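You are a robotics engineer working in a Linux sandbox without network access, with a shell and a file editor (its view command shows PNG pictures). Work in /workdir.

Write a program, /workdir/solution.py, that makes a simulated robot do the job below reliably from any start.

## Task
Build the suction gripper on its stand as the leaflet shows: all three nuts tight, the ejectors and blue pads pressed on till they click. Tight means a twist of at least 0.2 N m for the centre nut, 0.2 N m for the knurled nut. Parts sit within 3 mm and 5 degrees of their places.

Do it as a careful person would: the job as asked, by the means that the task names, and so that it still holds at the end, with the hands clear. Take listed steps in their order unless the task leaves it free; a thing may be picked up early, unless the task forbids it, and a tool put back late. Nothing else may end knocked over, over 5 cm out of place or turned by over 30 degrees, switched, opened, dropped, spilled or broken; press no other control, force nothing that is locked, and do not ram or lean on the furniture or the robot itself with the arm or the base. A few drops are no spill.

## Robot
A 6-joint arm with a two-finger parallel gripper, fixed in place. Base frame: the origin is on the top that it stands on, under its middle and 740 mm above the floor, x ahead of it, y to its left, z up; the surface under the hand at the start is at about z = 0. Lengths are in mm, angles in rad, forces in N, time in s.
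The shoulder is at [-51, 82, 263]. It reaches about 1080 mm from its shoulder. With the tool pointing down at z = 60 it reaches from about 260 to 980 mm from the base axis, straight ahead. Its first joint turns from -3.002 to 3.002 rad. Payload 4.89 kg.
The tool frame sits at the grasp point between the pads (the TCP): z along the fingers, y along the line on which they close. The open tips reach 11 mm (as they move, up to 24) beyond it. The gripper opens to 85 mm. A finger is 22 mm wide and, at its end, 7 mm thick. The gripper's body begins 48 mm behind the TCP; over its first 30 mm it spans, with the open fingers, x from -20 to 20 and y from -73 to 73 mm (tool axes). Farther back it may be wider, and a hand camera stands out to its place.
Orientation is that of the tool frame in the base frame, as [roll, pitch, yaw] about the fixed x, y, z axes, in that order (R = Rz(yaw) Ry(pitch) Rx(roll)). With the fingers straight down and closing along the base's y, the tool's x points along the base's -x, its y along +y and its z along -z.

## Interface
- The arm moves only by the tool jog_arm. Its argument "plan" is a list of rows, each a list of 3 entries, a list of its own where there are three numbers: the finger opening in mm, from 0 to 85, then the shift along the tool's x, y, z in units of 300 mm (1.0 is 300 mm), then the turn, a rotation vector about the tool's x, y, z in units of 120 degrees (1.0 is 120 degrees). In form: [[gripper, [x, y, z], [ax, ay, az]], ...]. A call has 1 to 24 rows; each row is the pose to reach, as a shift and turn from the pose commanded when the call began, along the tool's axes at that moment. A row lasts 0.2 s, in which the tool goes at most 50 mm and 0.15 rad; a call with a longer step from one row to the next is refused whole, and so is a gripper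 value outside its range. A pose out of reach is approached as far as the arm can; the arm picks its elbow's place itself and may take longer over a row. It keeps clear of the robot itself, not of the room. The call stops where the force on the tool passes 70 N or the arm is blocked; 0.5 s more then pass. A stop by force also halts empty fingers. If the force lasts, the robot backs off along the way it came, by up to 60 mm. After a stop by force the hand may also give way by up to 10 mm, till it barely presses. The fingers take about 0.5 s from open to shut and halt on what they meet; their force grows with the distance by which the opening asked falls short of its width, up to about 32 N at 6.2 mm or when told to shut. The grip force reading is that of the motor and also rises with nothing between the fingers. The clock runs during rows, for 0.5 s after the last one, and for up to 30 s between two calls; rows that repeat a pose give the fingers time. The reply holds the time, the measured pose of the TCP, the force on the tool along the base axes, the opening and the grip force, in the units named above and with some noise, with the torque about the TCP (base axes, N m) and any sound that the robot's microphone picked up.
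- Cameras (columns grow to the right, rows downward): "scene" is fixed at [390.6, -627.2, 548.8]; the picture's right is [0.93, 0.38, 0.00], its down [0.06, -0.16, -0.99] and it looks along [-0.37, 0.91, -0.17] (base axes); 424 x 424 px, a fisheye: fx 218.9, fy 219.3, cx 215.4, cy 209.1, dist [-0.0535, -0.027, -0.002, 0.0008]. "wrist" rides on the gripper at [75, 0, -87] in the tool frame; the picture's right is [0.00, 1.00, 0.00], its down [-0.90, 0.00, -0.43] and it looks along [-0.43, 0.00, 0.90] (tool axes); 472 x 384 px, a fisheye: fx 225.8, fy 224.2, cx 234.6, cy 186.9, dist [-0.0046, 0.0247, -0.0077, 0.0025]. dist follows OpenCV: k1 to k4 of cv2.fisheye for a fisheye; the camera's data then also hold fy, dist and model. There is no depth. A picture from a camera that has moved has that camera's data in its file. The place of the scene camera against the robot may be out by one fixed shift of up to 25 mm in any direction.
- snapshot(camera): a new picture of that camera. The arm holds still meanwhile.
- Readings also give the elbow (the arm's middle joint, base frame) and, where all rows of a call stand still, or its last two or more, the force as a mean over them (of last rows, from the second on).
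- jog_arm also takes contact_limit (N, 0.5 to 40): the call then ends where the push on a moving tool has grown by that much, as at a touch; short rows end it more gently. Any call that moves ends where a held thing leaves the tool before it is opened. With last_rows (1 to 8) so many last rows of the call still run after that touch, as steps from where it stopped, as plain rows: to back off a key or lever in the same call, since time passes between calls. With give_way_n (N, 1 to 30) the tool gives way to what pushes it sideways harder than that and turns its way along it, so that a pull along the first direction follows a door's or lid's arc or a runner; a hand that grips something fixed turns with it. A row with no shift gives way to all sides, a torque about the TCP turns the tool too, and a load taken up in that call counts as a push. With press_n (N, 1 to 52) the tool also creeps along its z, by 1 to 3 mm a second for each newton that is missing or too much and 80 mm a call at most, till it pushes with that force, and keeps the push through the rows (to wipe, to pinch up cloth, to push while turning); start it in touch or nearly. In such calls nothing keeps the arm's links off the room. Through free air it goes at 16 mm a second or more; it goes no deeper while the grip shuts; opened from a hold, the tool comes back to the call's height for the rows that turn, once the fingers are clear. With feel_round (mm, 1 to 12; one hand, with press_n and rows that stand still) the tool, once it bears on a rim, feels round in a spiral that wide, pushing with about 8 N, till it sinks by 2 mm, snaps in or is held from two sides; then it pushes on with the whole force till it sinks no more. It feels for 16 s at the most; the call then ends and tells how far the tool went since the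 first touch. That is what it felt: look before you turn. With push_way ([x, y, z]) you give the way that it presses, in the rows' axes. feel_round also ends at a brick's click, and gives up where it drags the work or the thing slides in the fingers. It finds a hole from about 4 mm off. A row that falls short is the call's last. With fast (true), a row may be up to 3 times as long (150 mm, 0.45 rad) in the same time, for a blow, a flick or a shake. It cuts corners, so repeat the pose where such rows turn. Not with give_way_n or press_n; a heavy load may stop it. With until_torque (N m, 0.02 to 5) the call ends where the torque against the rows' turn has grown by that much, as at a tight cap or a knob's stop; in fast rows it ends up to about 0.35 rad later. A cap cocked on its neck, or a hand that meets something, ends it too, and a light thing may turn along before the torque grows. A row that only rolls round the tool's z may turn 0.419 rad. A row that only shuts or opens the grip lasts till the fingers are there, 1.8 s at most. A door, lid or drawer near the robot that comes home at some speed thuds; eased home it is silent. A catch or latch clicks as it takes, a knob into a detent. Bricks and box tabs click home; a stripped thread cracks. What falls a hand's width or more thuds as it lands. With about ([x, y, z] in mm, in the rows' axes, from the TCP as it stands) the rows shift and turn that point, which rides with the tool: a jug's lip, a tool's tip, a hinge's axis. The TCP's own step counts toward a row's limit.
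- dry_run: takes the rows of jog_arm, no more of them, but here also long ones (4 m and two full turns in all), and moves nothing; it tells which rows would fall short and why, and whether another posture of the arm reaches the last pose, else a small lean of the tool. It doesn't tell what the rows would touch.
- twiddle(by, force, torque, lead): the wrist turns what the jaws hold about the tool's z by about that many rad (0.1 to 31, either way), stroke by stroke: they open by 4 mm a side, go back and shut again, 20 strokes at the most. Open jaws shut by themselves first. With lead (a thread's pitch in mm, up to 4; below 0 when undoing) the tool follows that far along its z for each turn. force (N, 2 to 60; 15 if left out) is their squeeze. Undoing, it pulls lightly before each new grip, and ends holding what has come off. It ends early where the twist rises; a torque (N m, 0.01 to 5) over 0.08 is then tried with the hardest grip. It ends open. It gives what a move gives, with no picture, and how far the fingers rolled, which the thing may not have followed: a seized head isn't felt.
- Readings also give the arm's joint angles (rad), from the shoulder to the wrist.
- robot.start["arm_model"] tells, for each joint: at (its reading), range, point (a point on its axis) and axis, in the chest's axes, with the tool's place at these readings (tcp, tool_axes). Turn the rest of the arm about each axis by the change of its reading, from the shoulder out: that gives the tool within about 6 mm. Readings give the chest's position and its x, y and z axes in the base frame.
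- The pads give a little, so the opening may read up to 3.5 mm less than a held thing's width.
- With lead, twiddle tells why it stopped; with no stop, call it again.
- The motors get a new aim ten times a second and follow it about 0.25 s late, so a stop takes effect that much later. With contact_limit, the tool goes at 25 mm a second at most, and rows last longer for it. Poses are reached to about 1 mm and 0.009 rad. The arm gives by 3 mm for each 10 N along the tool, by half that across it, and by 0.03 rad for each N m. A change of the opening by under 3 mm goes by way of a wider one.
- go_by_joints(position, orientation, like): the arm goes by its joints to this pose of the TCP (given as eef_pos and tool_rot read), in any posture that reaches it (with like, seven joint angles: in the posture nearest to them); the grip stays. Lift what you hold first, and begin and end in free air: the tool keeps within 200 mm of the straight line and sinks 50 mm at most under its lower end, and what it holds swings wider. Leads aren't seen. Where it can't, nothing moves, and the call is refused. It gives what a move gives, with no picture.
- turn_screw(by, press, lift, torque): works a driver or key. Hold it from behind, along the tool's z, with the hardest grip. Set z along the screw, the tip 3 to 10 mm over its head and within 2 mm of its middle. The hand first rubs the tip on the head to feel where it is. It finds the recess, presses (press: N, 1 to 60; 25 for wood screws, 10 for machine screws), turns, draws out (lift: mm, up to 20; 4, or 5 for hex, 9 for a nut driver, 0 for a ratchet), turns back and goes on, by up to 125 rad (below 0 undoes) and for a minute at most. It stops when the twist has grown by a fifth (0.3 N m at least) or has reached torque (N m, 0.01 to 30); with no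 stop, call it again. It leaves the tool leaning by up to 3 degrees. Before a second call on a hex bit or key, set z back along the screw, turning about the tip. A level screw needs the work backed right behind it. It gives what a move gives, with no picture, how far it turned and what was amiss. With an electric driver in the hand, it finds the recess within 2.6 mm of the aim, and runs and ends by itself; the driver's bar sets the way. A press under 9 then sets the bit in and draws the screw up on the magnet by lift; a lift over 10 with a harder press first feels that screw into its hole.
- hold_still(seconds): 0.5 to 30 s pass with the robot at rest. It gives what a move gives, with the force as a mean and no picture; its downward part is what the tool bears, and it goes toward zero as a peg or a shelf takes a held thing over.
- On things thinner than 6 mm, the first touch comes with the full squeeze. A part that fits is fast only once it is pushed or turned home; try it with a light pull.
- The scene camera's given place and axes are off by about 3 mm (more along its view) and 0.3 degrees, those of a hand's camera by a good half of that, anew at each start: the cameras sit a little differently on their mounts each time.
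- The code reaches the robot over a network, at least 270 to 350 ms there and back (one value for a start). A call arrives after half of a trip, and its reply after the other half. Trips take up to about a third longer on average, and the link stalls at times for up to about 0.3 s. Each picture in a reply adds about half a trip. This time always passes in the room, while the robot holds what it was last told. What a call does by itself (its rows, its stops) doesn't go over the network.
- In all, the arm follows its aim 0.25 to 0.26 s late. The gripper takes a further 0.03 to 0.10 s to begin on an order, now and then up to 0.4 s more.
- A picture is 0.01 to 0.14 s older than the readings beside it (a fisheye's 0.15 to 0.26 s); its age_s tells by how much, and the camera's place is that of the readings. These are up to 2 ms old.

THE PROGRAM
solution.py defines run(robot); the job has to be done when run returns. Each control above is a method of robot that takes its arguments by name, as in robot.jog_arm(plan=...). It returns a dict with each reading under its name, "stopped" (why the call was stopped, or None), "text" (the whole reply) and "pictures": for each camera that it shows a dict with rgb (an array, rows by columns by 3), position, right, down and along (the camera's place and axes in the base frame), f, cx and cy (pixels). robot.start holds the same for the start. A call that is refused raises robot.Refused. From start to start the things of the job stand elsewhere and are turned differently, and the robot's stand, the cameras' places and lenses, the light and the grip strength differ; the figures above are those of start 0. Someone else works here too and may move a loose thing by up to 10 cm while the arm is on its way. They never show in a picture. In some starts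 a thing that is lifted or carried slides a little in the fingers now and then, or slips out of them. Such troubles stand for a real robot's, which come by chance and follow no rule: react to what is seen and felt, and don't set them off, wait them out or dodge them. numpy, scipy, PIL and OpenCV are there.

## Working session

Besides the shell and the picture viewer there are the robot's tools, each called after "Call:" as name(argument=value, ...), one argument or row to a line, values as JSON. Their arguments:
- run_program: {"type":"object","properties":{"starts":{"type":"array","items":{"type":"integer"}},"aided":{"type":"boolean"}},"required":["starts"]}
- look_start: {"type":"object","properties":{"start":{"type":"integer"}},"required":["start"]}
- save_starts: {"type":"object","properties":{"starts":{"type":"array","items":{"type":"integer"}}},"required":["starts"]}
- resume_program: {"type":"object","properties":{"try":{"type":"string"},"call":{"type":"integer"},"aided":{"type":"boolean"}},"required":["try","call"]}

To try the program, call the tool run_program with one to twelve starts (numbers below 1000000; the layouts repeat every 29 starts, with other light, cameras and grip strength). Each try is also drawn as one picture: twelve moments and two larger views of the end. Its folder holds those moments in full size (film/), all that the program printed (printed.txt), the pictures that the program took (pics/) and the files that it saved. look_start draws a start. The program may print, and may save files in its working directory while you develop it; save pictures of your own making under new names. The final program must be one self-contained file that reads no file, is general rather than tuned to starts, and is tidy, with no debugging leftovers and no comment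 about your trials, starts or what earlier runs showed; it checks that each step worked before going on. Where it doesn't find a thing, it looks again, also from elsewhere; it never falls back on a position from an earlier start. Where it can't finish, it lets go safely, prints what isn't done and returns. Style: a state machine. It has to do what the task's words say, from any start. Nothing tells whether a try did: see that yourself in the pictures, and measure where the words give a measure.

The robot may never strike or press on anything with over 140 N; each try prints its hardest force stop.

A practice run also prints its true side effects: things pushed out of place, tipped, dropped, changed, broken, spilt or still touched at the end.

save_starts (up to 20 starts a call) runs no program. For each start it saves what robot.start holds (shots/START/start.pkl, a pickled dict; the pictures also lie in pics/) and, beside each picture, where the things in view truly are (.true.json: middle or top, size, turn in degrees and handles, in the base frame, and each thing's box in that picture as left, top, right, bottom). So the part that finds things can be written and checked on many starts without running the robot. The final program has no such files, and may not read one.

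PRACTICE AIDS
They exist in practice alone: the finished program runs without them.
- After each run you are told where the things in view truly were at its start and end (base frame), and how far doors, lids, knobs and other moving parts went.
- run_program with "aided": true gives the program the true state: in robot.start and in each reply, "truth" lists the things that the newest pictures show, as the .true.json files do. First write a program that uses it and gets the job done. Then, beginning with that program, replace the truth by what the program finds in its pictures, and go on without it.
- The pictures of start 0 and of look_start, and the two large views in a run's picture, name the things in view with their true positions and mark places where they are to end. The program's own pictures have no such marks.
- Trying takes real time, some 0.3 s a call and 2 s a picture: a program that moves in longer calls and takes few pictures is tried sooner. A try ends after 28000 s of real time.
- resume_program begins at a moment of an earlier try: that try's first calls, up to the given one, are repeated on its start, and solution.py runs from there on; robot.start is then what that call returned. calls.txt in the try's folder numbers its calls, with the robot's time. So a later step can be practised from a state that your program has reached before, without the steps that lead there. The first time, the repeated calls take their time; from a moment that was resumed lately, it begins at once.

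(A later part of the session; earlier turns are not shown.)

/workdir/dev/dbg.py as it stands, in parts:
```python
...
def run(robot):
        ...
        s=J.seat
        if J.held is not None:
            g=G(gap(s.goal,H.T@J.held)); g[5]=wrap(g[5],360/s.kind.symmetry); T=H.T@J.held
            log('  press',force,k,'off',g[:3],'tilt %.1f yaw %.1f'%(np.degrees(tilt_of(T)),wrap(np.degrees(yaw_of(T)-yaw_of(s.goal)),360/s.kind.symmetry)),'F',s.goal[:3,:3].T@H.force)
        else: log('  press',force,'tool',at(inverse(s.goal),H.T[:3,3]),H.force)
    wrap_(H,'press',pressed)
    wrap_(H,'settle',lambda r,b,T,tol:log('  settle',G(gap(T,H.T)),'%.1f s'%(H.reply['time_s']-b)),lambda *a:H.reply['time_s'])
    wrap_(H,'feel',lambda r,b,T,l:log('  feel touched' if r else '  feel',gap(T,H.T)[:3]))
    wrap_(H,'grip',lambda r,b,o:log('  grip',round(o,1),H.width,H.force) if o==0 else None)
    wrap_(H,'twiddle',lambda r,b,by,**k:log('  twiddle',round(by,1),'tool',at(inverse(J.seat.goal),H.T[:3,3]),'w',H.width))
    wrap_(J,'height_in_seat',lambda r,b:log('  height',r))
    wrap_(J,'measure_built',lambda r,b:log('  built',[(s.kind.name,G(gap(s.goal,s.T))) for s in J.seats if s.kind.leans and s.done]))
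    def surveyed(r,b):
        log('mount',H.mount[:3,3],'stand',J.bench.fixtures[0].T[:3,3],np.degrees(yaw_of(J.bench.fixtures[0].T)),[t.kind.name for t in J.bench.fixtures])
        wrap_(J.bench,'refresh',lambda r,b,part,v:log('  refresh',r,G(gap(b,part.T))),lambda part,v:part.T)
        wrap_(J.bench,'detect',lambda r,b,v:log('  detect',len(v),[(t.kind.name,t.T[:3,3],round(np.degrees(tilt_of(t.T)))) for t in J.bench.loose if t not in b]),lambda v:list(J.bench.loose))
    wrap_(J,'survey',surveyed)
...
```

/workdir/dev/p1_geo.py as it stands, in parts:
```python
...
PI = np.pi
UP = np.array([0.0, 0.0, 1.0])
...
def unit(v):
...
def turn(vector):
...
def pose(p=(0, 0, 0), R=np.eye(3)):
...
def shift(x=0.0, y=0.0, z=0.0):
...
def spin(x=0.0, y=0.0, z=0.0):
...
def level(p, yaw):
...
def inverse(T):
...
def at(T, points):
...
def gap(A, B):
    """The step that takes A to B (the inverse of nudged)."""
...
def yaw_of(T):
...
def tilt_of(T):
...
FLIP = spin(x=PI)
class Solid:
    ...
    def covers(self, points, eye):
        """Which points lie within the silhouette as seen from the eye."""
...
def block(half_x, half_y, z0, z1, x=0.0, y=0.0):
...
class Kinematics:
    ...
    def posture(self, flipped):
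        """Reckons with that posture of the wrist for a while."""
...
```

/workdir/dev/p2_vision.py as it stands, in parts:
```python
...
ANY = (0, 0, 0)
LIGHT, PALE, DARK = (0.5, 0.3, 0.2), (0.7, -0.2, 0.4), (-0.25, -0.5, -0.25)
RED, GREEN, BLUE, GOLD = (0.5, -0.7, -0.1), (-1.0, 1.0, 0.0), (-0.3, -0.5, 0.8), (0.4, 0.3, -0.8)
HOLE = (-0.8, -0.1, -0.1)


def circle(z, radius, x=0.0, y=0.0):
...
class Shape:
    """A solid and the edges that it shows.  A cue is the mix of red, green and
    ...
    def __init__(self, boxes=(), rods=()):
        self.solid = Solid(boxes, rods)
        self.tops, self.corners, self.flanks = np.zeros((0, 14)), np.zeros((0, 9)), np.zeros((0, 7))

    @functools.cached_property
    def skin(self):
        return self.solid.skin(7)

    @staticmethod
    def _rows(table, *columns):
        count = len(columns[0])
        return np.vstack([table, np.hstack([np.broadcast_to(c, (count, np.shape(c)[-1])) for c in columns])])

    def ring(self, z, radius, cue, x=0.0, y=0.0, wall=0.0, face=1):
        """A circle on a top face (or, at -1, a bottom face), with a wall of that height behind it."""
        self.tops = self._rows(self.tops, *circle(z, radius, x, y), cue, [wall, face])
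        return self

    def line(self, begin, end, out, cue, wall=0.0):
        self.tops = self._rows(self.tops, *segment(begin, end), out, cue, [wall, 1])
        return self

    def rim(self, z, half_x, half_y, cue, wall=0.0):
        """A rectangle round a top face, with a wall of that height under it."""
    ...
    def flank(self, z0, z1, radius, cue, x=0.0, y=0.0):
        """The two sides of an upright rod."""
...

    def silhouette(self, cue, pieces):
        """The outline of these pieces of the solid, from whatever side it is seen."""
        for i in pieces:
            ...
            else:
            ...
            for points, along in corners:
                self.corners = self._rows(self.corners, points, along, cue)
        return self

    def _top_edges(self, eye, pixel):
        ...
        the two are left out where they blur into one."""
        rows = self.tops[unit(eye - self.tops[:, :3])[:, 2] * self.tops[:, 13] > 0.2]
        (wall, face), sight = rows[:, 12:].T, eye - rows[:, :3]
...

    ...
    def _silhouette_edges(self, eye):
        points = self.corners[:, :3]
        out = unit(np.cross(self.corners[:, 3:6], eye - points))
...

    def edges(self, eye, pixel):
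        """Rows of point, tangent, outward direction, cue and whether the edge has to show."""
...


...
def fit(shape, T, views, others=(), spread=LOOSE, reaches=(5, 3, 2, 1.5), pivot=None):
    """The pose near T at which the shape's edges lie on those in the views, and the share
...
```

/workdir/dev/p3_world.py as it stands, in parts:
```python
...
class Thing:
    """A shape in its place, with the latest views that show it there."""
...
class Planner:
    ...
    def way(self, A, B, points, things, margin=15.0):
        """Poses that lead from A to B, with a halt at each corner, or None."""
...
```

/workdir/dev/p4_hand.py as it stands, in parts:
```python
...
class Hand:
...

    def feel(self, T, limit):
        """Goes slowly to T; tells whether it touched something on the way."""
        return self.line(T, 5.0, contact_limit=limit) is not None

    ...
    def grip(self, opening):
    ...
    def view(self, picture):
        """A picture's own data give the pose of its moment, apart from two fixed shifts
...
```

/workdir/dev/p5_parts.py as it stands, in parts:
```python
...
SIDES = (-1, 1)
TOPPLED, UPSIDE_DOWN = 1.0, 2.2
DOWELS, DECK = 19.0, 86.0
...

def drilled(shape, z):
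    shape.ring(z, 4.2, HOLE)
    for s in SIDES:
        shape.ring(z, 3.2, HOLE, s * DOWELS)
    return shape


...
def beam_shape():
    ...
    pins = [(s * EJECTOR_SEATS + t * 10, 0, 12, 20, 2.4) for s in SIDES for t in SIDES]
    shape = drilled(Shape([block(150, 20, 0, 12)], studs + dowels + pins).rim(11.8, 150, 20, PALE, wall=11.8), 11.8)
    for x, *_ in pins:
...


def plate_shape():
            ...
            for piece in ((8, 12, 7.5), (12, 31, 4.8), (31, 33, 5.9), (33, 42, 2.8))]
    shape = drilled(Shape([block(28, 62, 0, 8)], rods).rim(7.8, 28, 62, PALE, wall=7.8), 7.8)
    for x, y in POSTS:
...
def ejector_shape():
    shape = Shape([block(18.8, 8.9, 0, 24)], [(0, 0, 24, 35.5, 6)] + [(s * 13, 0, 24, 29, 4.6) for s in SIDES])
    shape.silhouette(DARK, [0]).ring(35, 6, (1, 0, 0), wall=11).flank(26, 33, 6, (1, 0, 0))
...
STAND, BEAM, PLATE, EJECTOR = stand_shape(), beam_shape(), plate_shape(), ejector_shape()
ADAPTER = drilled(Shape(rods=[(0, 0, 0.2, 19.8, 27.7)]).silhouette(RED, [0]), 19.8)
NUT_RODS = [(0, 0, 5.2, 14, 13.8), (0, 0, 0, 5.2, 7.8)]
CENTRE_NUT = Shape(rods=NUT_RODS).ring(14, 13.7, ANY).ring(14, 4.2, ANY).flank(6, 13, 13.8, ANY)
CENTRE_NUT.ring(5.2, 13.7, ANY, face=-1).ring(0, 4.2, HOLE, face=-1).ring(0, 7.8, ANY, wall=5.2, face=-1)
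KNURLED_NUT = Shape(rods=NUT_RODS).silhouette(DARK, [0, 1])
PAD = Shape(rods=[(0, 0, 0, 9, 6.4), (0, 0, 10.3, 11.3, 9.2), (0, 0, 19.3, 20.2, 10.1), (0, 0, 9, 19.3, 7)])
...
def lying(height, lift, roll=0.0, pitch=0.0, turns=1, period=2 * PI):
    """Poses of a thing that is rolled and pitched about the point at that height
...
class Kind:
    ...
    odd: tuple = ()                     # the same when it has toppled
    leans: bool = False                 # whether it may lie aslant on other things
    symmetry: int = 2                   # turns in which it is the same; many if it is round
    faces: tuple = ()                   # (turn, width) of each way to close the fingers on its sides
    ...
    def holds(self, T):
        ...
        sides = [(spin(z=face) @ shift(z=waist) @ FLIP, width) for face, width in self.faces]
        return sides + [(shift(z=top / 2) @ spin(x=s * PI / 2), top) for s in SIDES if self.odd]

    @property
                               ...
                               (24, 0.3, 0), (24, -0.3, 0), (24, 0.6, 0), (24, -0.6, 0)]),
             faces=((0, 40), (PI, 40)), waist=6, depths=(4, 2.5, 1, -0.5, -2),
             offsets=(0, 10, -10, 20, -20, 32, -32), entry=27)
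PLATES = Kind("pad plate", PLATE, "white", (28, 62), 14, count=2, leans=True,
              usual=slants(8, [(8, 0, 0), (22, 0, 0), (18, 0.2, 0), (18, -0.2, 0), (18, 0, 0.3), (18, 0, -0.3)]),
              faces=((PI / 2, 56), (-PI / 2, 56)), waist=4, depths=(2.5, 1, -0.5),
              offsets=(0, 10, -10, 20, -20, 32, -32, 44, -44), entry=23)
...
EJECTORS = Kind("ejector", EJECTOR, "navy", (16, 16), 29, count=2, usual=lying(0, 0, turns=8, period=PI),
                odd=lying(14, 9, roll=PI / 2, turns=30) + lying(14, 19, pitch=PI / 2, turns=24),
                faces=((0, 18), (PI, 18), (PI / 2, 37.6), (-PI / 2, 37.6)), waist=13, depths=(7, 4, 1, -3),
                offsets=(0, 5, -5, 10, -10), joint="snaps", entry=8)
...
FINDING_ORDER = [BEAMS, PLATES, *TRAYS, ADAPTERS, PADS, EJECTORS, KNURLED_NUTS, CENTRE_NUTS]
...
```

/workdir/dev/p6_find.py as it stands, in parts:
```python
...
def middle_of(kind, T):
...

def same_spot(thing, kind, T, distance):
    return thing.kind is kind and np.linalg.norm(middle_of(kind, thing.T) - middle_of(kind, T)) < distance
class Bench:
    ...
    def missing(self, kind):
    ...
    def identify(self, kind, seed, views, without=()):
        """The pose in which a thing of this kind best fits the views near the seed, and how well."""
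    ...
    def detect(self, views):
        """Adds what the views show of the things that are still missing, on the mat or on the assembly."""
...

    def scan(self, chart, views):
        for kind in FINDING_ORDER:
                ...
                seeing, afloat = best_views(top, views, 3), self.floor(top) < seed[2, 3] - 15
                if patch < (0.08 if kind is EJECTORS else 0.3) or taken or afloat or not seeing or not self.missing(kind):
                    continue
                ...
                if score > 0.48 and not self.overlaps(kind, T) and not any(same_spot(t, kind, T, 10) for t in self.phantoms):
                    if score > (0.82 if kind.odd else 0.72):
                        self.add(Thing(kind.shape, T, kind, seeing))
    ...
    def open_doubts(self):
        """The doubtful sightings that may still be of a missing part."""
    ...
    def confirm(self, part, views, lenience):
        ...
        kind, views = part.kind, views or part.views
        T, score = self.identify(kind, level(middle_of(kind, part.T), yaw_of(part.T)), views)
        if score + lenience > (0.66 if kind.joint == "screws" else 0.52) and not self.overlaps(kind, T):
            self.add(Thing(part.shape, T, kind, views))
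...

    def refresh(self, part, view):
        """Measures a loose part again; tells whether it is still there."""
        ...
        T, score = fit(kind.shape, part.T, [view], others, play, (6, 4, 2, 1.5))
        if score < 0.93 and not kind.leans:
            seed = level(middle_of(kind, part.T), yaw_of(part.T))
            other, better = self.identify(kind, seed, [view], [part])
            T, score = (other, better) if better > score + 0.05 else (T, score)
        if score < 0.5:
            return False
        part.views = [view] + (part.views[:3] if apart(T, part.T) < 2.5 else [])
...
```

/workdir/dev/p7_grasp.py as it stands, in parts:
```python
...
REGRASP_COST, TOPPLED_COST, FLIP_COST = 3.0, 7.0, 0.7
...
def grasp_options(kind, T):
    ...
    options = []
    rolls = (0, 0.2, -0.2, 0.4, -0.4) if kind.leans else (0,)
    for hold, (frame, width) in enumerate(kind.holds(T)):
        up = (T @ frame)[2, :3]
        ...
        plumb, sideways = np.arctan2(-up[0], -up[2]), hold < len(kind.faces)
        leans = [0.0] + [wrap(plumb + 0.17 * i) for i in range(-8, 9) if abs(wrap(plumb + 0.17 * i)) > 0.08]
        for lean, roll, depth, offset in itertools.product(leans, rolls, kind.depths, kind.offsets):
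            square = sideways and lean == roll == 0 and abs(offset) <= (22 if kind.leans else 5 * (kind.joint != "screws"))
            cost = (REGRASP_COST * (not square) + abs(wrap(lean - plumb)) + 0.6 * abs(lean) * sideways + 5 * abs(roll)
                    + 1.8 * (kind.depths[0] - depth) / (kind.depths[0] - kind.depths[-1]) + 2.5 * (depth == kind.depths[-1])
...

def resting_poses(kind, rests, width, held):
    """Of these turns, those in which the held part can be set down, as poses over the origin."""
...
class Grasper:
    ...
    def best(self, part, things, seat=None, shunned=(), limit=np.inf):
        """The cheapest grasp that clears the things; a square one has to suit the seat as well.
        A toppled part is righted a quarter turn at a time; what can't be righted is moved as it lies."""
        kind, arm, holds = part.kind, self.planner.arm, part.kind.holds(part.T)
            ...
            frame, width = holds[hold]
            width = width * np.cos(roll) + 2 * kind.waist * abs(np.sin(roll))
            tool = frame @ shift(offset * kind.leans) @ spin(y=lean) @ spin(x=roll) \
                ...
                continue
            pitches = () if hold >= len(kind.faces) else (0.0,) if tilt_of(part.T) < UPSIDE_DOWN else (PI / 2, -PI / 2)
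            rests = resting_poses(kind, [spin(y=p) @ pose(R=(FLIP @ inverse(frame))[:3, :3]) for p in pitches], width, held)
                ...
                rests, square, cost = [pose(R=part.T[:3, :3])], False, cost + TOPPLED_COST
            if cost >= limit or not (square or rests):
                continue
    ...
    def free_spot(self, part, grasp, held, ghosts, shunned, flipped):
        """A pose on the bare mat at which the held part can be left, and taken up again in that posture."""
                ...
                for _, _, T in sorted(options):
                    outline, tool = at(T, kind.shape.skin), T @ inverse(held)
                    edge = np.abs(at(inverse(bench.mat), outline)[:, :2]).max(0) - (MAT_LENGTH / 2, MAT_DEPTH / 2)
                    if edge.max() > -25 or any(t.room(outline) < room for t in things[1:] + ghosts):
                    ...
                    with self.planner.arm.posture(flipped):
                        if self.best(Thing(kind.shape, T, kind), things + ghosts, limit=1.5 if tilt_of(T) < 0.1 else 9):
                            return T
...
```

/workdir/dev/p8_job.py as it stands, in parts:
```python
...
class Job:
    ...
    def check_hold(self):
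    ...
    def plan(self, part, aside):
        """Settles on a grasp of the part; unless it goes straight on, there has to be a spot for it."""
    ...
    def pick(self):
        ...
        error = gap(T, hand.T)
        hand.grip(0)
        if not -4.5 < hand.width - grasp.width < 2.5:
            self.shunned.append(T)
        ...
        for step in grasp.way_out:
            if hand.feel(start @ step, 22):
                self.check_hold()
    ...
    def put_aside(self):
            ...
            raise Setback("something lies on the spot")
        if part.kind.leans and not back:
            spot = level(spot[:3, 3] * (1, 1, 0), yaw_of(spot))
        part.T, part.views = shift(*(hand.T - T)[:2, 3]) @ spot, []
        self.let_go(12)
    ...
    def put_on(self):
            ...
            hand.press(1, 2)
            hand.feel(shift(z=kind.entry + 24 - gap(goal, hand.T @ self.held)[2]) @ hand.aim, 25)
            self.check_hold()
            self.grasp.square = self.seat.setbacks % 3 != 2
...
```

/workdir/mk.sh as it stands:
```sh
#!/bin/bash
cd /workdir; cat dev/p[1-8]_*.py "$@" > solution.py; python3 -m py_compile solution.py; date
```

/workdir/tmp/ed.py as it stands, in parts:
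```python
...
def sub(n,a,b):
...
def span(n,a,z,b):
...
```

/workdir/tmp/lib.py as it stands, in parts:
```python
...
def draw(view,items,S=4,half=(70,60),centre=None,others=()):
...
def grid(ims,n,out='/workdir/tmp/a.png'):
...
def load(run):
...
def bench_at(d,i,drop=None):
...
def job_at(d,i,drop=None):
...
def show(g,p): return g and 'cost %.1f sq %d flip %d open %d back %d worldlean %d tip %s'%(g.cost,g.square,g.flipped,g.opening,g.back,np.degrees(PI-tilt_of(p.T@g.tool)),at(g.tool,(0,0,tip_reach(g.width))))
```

View /workdir/tmp/a.png

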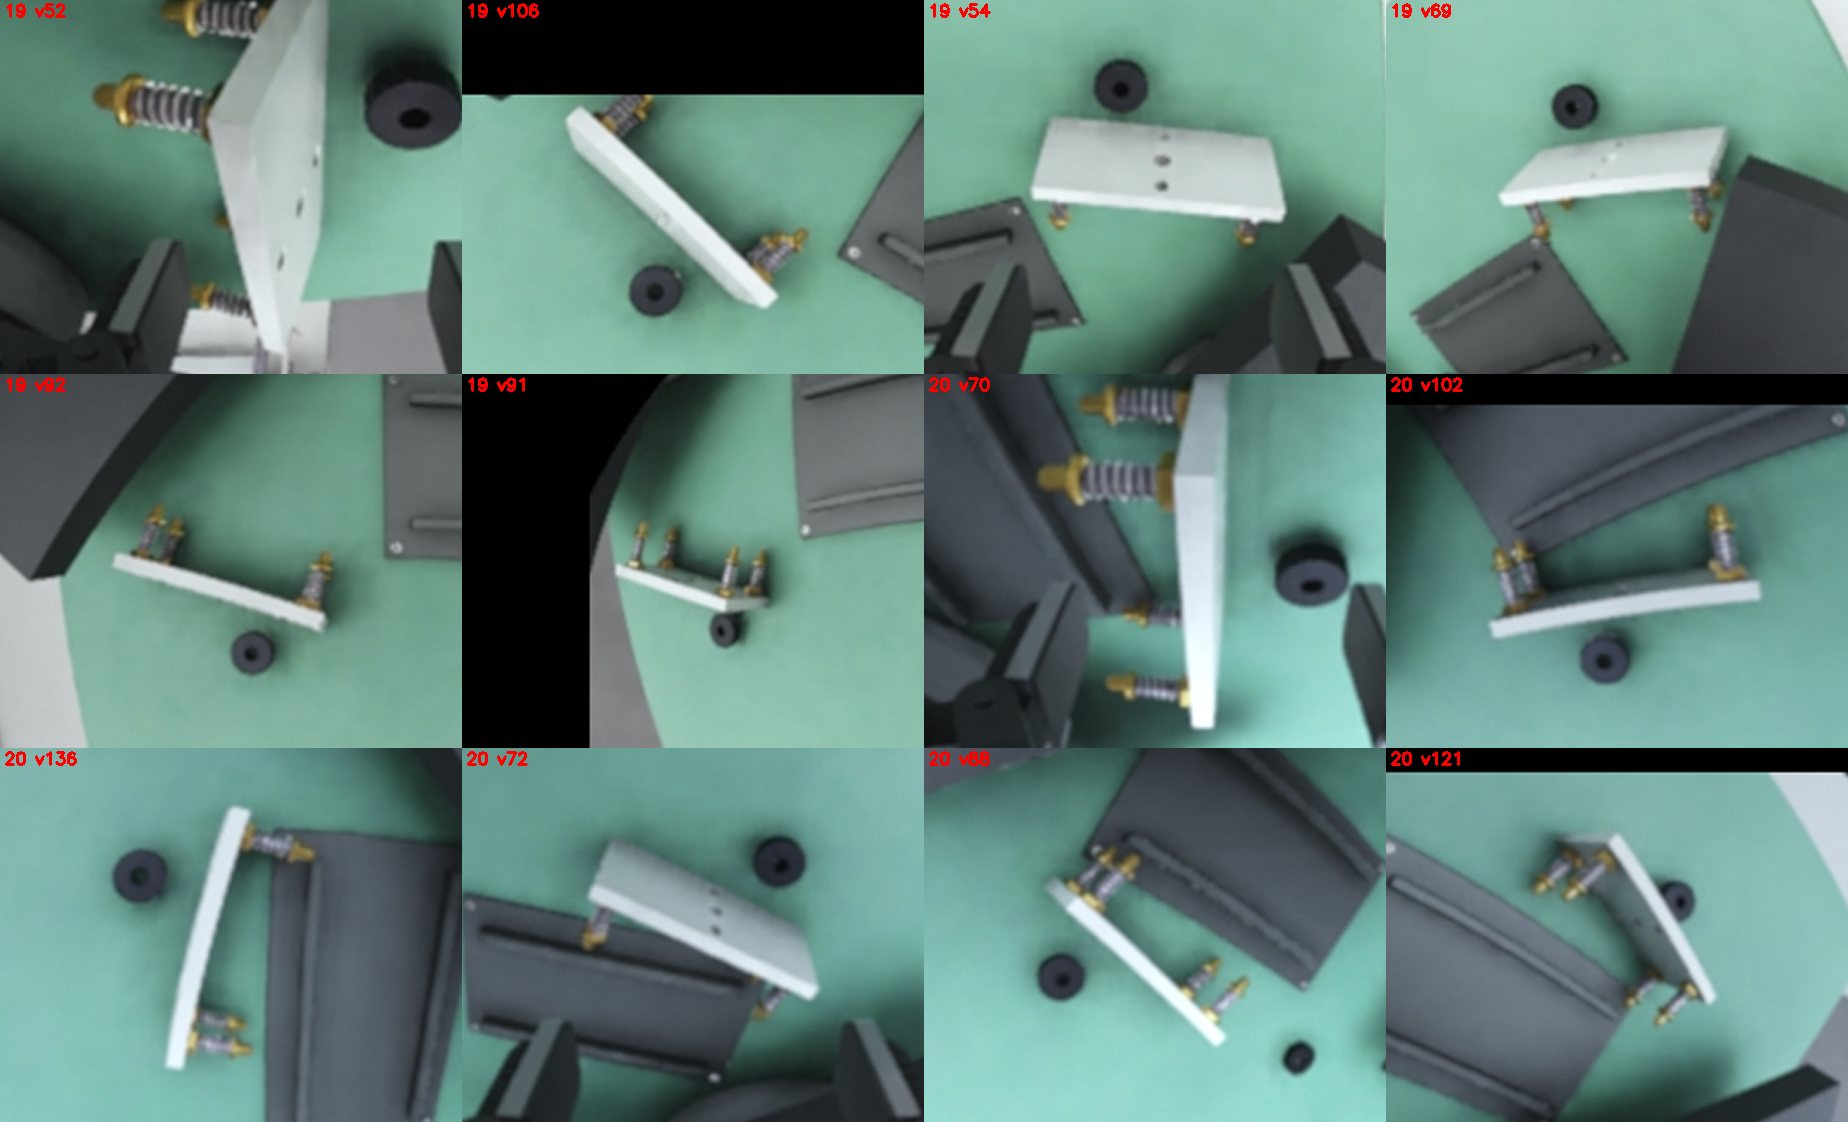

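```bash
cd /workdir; cp -r dev dev_026; cat tmp/ed.py; cat > tmp/e1.py <<'E'
exec(open('/workdir/tmp/ed.py').read())
# --- vision: silhouettes that show only side-on
sub(2,'''np.zeros((0, 14)), np.zeros((0, 9)), np.zeros((0, 7))''','''np.zeros((0, 14)), np.zeros((0, 10)), np.zeros((0, 7))''')
sub(2,'''    def silhouette(self, cue, pieces):
        """The outline of these pieces of the solid, from whatever side it is seen."""''','''    def silhouette(self, cue, pieces, steepest=1.0):
        """The outline of these pieces of the solid, for any line of sight that rises no more than that."""''')
sub(2,'''self._rows(self.corners, points, along, cue)''','''self._rows(self.corners, points, along, cue, [steepest])''')
sub(2,'''[:, 2] * self.tops[:, 13] > 0.2]''','''[:, 2] * self.tops[:, 13] > GRAZING]''')
sub(2,'''HOLE = (-0.8, -0.1, -0.1)
''','''HOLE = (-0.8, -0.1, -0.1)
GRAZING = 0.2
''')
span(2,'''        points = self.corners[:, :3]''','''    def edges(self''','''        corners = self.corners[unit(eye - self.corners[:, :3])[:, 2] <= self.corners[:, 9]]
        points = corners[:, :3]
        out = unit(np.cross(corners[:, 3:6], eye - points))
        left, right = (self.solid.covers(points + s * out, eye) for s in (-0.1, 0.1))
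        out[right] *= -1
        return np.column_stack([corners[:, :6], out, corners[:, 6:9], np.ones(len(out))])[left != right]

''')
# --- hand
sub(4,'''    def feel(self, T, limit):
        """Goes slowly to T; tells whether it touched something on the way."""
        return self.line(T, 5.0, contact_limit=limit) is not None''','''    def feel(self, T, limit, step=2.5):
        """Goes slowly to T; tells whether it touched something on the way."""
        return self.line(T, step, contact_limit=limit) is not None''')
# --- parts
sub(5,'''def drilled(shape, z):
    shape.ring(z, 4.2, HOLE)
    for s in SIDES:
        shape.ring(z, 3.2, HOLE, s * DOWELS)
    return shape
''','''def drilled(shape, top):
    for (z, face), (x, radius) in itertools.product(((top, 1), (0.2, -1)), ((0, 4.2), (DOWELS, 3.2), (-DOWELS, 3.2))):
        shape.ring(z, radius, HOLE, x, face=face)
    return shape


def slab(half_x, half_y, height, rods):
    shape = Shape([block(half_x, half_y, 0, height)], rods).rim(height - 0.2, half_x, half_y, PALE, wall=height - 0.2)
    return drilled(shape.silhouette(PALE, [0], GRAZING), height - 0.2)
''')
sub(5,'''    shape = drilled(Shape([block(150, 20, 0, 12)], studs + dowels + pins).rim(11.8, 150, 20, PALE, wall=11.8), 11.8)''','''    shape = slab(150, 20, 12, studs + dowels + pins)''')
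sub(5,'''    shape = drilled(Shape([block(28, 62, 0, 8)], rods).rim(7.8, 28, 62, PALE, wall=7.8), 7.8)''','''    shape = slab(28, 62, 8, rods)''')
sub(5,'''Shape([block(18.8, 8.9, 0, 24)]''','''Shape([block(18.6, 8.7, 0.1, 23.8)]''')
sub(5,'''KNURLED_NUT = Shape(rods=NUT_RODS)''','''KNURLED_NUT = Shape(rods=[(0, 0, 5.3, 13.9, 13.63), (0, 0, 0, 5.3, 7.7)])''')
sub(5,'''NUT_RODS = [(0, 0, 5.2, 14, 13.8), (0, 0, 0, 5.2, 7.8)]
CENTRE_NUT = Shape(rods=NUT_RODS).ring(14, 13.7, ANY).ring(14, 4.2, ANY).flank(6, 13, 13.8, ANY)
''','''CENTRE_NUT = Shape(rods=[(0, 0, 5.2, 14, 13.8), (0, 0, 0, 5.2, 7.8)])
CENTRE_NUT.ring(14, 13.7, ANY).ring(14, 4.2, ANY).flank(6, 13, 13.8, ANY)
''')
sub(5,'''    leans: bool = False                 # whether it may lie aslant on other things
''','''    leans: bool = False                 # whether it is flat and may lie aslant on other things
    brinks: tuple = ()                  # turns from which such a part falls flat when it is let go
''')
sub(5,'''        return sides + [(shift(z=top / 2) @ spin(x=s * PI / 2), top) for s in SIDES if self.odd]
''','''        if self.leans:
            return sides + [(spin(z=face) @ shift(0, s * (10 - width / 2), self.waist) @ spin(x=-s * PI / 2), 2 * self.waist)
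                            for face, width in self.faces for s in SIDES]
        return sides + [(shift(z=top / 2) @ spin(x=s * PI / 2), top) for s in SIDES if self.odd]

    def patches(self):
        """The half size and height of its patch; a flat part on its long edge shows another."""
        edge = tuple(half if half == max(self.half) else self.waist for half in self.half)
        return [(self.half, self.height)] + [(edge, 2 * min(self.half))] * self.leans

    def settled(self, T):
        """How it lies on the mat once it has been let go at T."""
        if not self.leans or tilt_of(T) > 1.3:
            return T
        points = at(T, self.shape.skin)
        foot = points[points[:, 2] < points[:, 2].min() + 0.5].mean(0)
        T = pose(foot, turn(unit(np.cross(T[:3, 2], UP)) * tilt_of(T))) @ shift(*-foot) @ T
        return level(T[:3, 3] * (1, 1, 0), yaw_of(T))
''')
sub(5,'''             faces=((0, 40), (PI, 40)), waist=6''','''             odd=lying(6, 20, roll=PI / 2, turns=2) + lying(6, 20, roll=2.18, turns=2), brinks=[spin(x=s * 0.7) for s in SIDES],
             faces=((0, 40), (PI, 40)), waist=6''')
sub(5,'''              faces=((PI / 2, 56), (-PI / 2, 56))''','''              odd=lying(42, 0, roll=PI) + lying(4, 28, pitch=PI / 2, turns=2) + lying(4, 28, pitch=1.77, turns=2),
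              brinks=[spin(y=s * 0.7) for s in SIDES] + [spin(x=s * 1.05) for s in SIDES],
              faces=((PI / 2, 56), (-PI / 2, 56))''')
# --- finding
span(6,'''    def scan(self, chart, views):''','''                taken =''','''    def seeds(self, chart, kind):
        """Places at which the chart may show a thing of this kind, and their tops, as long as one is missing."""
        for half, height in kind.patches():
            for patch, seed in chart.patches(kind.paint, height, half, kind.count + 12) if self.missing(kind) else []:
                if patch > (0.08 if kind is EJECTORS else 0.3) and self.missing(kind):
                    yield seed, seed[:3, 3] + height * UP

    def scan(self, chart, views):
        for kind in FINDING_ORDER:
            doubts = []
            for seed, top in self.seeds(chart, kind):
''')
sub(6,'''if patch < (0.08 if kind is EJECTORS else 0.3) or taken or afloat or not seeing or not self.missing(kind):''','''if taken or afloat or not seeing:''')
sub(6,'''(0.82 if kind.odd else 0.72)''','''(0.82 if kind.odd and not kind.leans else 0.72)''')
sub(6,'''        T, score = self.identify(kind, level(middle_of(kind, part.T), yaw_of(part.T)), views)
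        if score + lenience''','''        T, score = self.identify(kind, seed_of(part), views)
        if score + lenience''')
sub(6,'''def same_spot(''','''def seed_of(part):
    """The level pose from which a search would have started for the part."""
    along_y = part.kind.half[1] > part.kind.half[0]
    return level(middle_of(part.kind, part.T), yaw_of(part.T @ spin(z=PI / 2 * along_y)) - PI / 2 * along_y)


def same_spot(''')
span(6,'''        if score < 0.93 and not kind.leans:
            seed''','''        if score < 0.5:''','''        if score < 0.93 and not kind.leans:
            other, better = self.identify(kind, seed_of(part), [view], [part])
            if better > score + 0.05 and (score < 0.5 or other[:3, 2] @ T[:3, 2] > -0.9
                                          or self.turned_over(part, other, view, others)):
                T, score = other, better
''')
sub(6,'''    def refresh(self, part, view):''','''    @staticmethod
    def turned_over(part, T, view, others):
        """Whether the part lies the other way up, at T; it takes views from two sides to tell."""
        middle = middle_of(part.kind, T)
        views = [v for v in part.views if unit(v.eye - middle) @ unit(view.eye - middle) < 0.95]
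        if not views:
            return False
        old, new = (fit(part.shape, P, [view] + views, others, part.kind.spread, (4, 2, 1.5))[1] for P in (part.T, T))
        return new > old + 0.1

    def refresh(self, part, view):''')
# --- grasps
sub(7,'''    rolls = (0, 0.2, -0.2, 0.4, -0.4) if kind.leans else (0,)
''','')
sub(7,'''        leans = [0.0] + [wrap''','''        rolls = (0, 0.2, -0.2, 0.4, -0.4) if kind.leans and sideways and tilt_of(T) < TOPPLED else (0,)
        leans = [0.0] + [wrap''')
sub(7,'''0.6 * abs(lean) * sideways + 5''','''0.6 * abs(lean) * (sideways or kind.leans) + 5''')
sub(7,'''def resting_poses(''','''def ways_to_rest(kind, T, frame, sideways):
    """Groups of turns in which a part taken from T may be set down, each with its cost, best first.
    A small part is righted a quarter turn at a time; what can't be righted is moved as it lies."""
    as_it_lies, toppled = [pose(R=T[:3, :3])], tilt_of(T) > TOPPLED
    if kind.leans:
        yield 0.0, [np.eye(4)]
        yield 1.0, kind.brinks if toppled else as_it_lies
    elif sideways:
        pitches = (0.0,) if tilt_of(T) < UPSIDE_DOWN else (PI / 2, -PI / 2)
        yield 0.0, [spin(y=pitch) @ pose(R=(FLIP @ inverse(frame))[:3, :3]) for pitch in pitches]
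    if toppled:
        yield TOPPLED_COST, as_it_lies


def resting_poses(''')
sub(7,'''a square one has to suit the seat as well.
        A toppled part is righted a quarter turn at a time; what can't be righted is moved as it lies."""''','''a square one has to suit the seat as well."""''')
sub(7,'''            width = width * np.cos(roll)''','''            depth += width / 2 * abs(np.sin(roll))
            width = width * np.cos(roll)''')
span(7,'''            pitches = () if hold''','''            if cost >= limit or not''','''            for extra, turns in ways_to_rest(kind, part.T, frame, hold < len(kind.faces)):
                if rests := resting_poses(kind, turns, width, held):
                    square, cost = square and not extra, cost + extra
                    break
            else:
                rests = []
''')
sub(7,'''                    outline, tool = at(T, kind.shape.skin), T @ inverse(held)
''','''                    lying_there, tool = Thing(kind.shape, kind.settled(T), kind), T @ inverse(held)
                    outline = np.vstack([at(P, kind.shape.skin) for P in (T, lying_there.T)])
''')
sub(7,'''self.best(Thing(kind.shape, T, kind), things + ghosts, limit=1.5 if tilt_of(T) < 0.1 else 9):''','''self.best(lying_there, things + ghosts, limit=1.5 if tilt_of(lying_there.T) < 0.1 else 9):''')
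# --- job
sub(8,'''        hand.grip(0)
        if not -4.5''','''        hand.grip(grasp.width - 11)
        if not -4.5''')
sub(8,'''hand.feel(start @ step, 22)''','''hand.feel(start @ step, 22, 5.0)''')
sub(8,'''@ hand.aim, 25)
            self.check_hold()''','''@ hand.aim, 25, 5.0)
            self.check_hold()''')
sub(8,'''        if part.kind.leans and not back:
            spot = level(spot[:3, 3] * (1, 1, 0), yaw_of(spot))
        part.T, part.views = shift(*(hand.T - T)[:2, 3]) @ spot, []''','''        part.T, part.views = shift(*(hand.T - T)[:2, 3]) @ (spot if back else part.kind.settled(spot)), []''')
E
python3 tmp/e1.py; sed -i "s/if o==0 else None)/if J.grasp and o<J.grasp.width-5 else None)/" dev/dbg.py; sed -n 20,32p dev/p1_geo.py; ./mk.sh dev/dbg.py; OMP_NUM_THREADS=1 python3 tmp/t2.py 2>&1 | cut -c1-250 | sed -n '1p;9p;11p;18,24p'
```

```text
import glob
def sub(n,a,b):
    f=glob.glob(f'/workdir/dev/p{n}_*.py')[0] if isinstance(n,int) else n
    s=open(f).read(); assert s.count(a)==1,(f,a[:80],s.count(a)); open(f,'w').write(s.replace(a,b))
def span(n,a,z,b):
    f=glob.glob(f'/workdir/dev/p{n}_*.py')[0]
    s=open(f).read(); assert s.count(a)==1,(f,a,s.count(a)); i=s.index(a); j=s.index(z,i+1) if z else len(s); open(f,'w').write(s[:i]+b+s[j:])

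# ------------------------------------------------------------------ geometry

def unit(v):
    v = np.asarray(v, float)
    return v / np.maximum(np.linalg.norm(v, axis=-1, keepdims=True), 1e-12)


def wrap(angle, period=2 * PI):
    return (angle + period / 2) % period - period / 2


def heading(angle):
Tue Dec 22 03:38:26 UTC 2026
022_start0   0.08/1.00 -0.10/0.94              -0.19/1.00 -0.14/1.00             0.13/0.94 0.17/0.76              
022_start11  0.06/0.96 -0.00/0.86 0.03/0.89    -0.03/1.00 -0.07/1.00 0.01/1.00   0.19/0.84 0.34/0.82 0.16/0.85    
026_start16  -0.18/0.95 -0.26/0.97 -0.22/0.99  -0.03/0.97 -0.07/1.00 -0.00/0.97  0.30/0.80 0.22/0.90 0.22/0.84    
022_start23  -0.12/1.00 -0.15/0.96 -0.21/0.96  0.01/1.00 -0.18/1.00 -0.06/1.00   0.20/0.85 0.20/0.84              
026_start24  0.07/0.94 0.04/0.94               -0.12/1.00 -0.20/1.00 -0.06/1.00  0.25/0.85 0.25/0.84 0.12/0.86    
026_start25  0.11/0.95 0.10/0.89 0.45/0.86     -0.06/1.00 -0.14/0.97 -0.13/1.00                                   
026_start26  0.02/0.98 -0.15/0.95              -0.02/1.00 -0.12/1.00 0.05/0.87   0.22/0.89 0.11/0.93 0.13/0.94    
026_start28  -0.04/0.91 0.09/0.97 -0.08/0.91   0.09/1.00 0.01/1.00 -0.14/0.90    0.21/0.84 0.20/0.84 0.31/0.85    
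022_start28  0.00/0.91 0.01/0.97 0.02/0.95     -0.05/1.00 -0.14/0.95 -0.10/0.95  0.18/0.88 0.27/0.85 0.20/0.84    
026_start32  0.09/0.97 -0.16/0.89              -0.09/1.00 -0.08/1.00 -0.12/1.00  0.06/0.93 0.10/0.93              
```

```bash
cd /workdir; cat > tmp/t4.py <<'E'
exec(open('tmp/lib.py').read())
ims=[]
for run,sets,hover in (('026_start19',([53,54],range(55,69),range(69,83),range(83,97)),52),('026_start20',([71,72],range(73,87),range(87,101),range(101,115)),70)):
    d=load(run); V=d['V']
    for idx in sets:
        idx=list(idx); b=bench_at(d,idx[0]); n=list(b.loose); t=time.process_time()
        b.detect([V[i] for i in idx])
        new=[t for t in b.loose if t not in n]
        print(run,idx[0],'cpu %.1f'%(time.process_time()-t),[(t.kind.name,middle_of(t.kind,t.T),round(np.degrees(tilt_of(t.T)))) for t in new],'doubts',[(t.kind.name,middle_of(t.kind,t.T),round(np.degrees(tilt_of(t.T)))) for t in b.open_doubts()])
        for p in new+b.doubts:
            if p.kind is PLATES:
                print('   score',fit(PLATE,p.T,p.views,[],PLATES.spread,(2,1.5))[1]); T=p.T
                ims.append(draw(p.views[0],[(PLATE,p.T)],2.2,(105,85)))
                last=p
    print('refresh',b.refresh(last,V[hover]),gap(T,last.T)); ims.append(draw(V[hover],[(PLATE,last.T)],2.2,(105,85)))
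    J=job_at(d,sets[0][0]); J.bench.detect([V[i] for i in sets[0]]); J.bench.doubts=[]
    if not any(t.kind is PLATES and tilt_of(t.T)>1 for t in J.bench.loose): J.bench.loose.append(last)
    p=[t for t in J.bench.loose if t.kind is PLATES and tilt_of(t.T)>1][0]; t=time.process_time()
    ok=J.plan(p,False); print(ok,ok and show(J.grasp,p),'cpu',time.process_time()-t)
    if ok:
        with J.arm.posture(J.grasp.flipped): S=J.free_spot(p,J.grasp,inverse(J.grasp.tool))
        print('spot',S[:3,3],np.degrees(tilt_of(S)),'tool lean',180-np.degrees(tilt_of(S@J.grasp.tool)),PLATES.settled(S)[:3,3])
grid(ims,4)
E
OMP_NUM_THREADS=1 python3 tmp/t4.py 2>&1 | cut -c1-400 | head -40
```

```text
026_start19 53 cpu 1.3 [('pad plate', array([ 224.65, -173.92,   27.54]), 101)] doubts []
   score 0.9339914775283128
026_start19 55 cpu 24.0 [('pad plate', array([ 226.61, -173.36,   26.48]), 101)] doubts []
   score 0.9945945945945946
026_start19 69 cpu 21.1 [('pad plate', array([590.35, 481.39,  86.58]), 45)] doubts []
   score 0.7936507936507936
026_start19 83 cpu 44.2 [] doubts [('pad plate', array([1044.9 ,  359.63,   -4.61]), 58), ('pad plate', array([ 224.64, -174.28,   25.72]), 101), ('pad plate', array([ 224.76, -174.21,   25.98]), 101)]
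   score 0.6809295658461904
   score 0.6901763985215367
   score 0.6913948891347373
refresh True [-2.17 -0.11 -0.06  0.    0.   -0.  ]
True cost 5.2 sq 0 flip 0 open 20 back 48 worldlean 40 tip [-16.06   1.58   4.  ] cpu 0.2544254439999918
spot [ 353.66 -173.26   53.84] 60.160568488736445 tool lean 56.79094710036776 [ 362.09 -143.27    0.  ]
026_start20 71 cpu 2.6 [('pad plate', array([272.79, -84.57,  28.2 ]), 90), ('knurled nut', array([ 274.3, -127.3,    9.6]), 0)] doubts []
   score 0.9048768159435043
026_start20 73 cpu 38.3 [] doubts [('pad plate', array([762.51, 853.58,  25.32]), 64), ('pad plate', array([762.69, 853.39,  25.32]), 64), ('pad plate', array([271.25, -89.61,  24.69]), 95), ('pad plate', array([389.66, 143.93,  85.83]), 0)]
   score 0.5477168701842589
   score 0.5498920598335477
   score 0.542441484802263
   score 0.522868797744292
026_start20 87 cpu 5.4 [('pad plate', array([272.88, -84.07,  27.75]), 90)] doubts []
   score 0.8671715962914898
026_start20 101 cpu 22.6 [] doubts [('pad plate', array([275.7 , -87.85,  30.7 ]), 80), ('pad plate', array([275.72, -87.83,  30.76]), 80), ('pad plate', array([275.71, -87.83,  30.74]), 80)]
   score 0.6596698586107471
   score 0.6589776756687493
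   score 0.6609387199260709
refresh True [ 4.35 -9.38 -5.72 -0.    0.15 -0.07]
True cost 4.9 sq 0 flip 0 open 20 back 48 worldlean 29 tip [-15.82   1.23   4.  ] cpu 0.283269789000002
spot [404.88 -49.95  18.04] 40.10704565915762 tool lean 55.84176166632672 [406.53 -56.32   0.  ]
```

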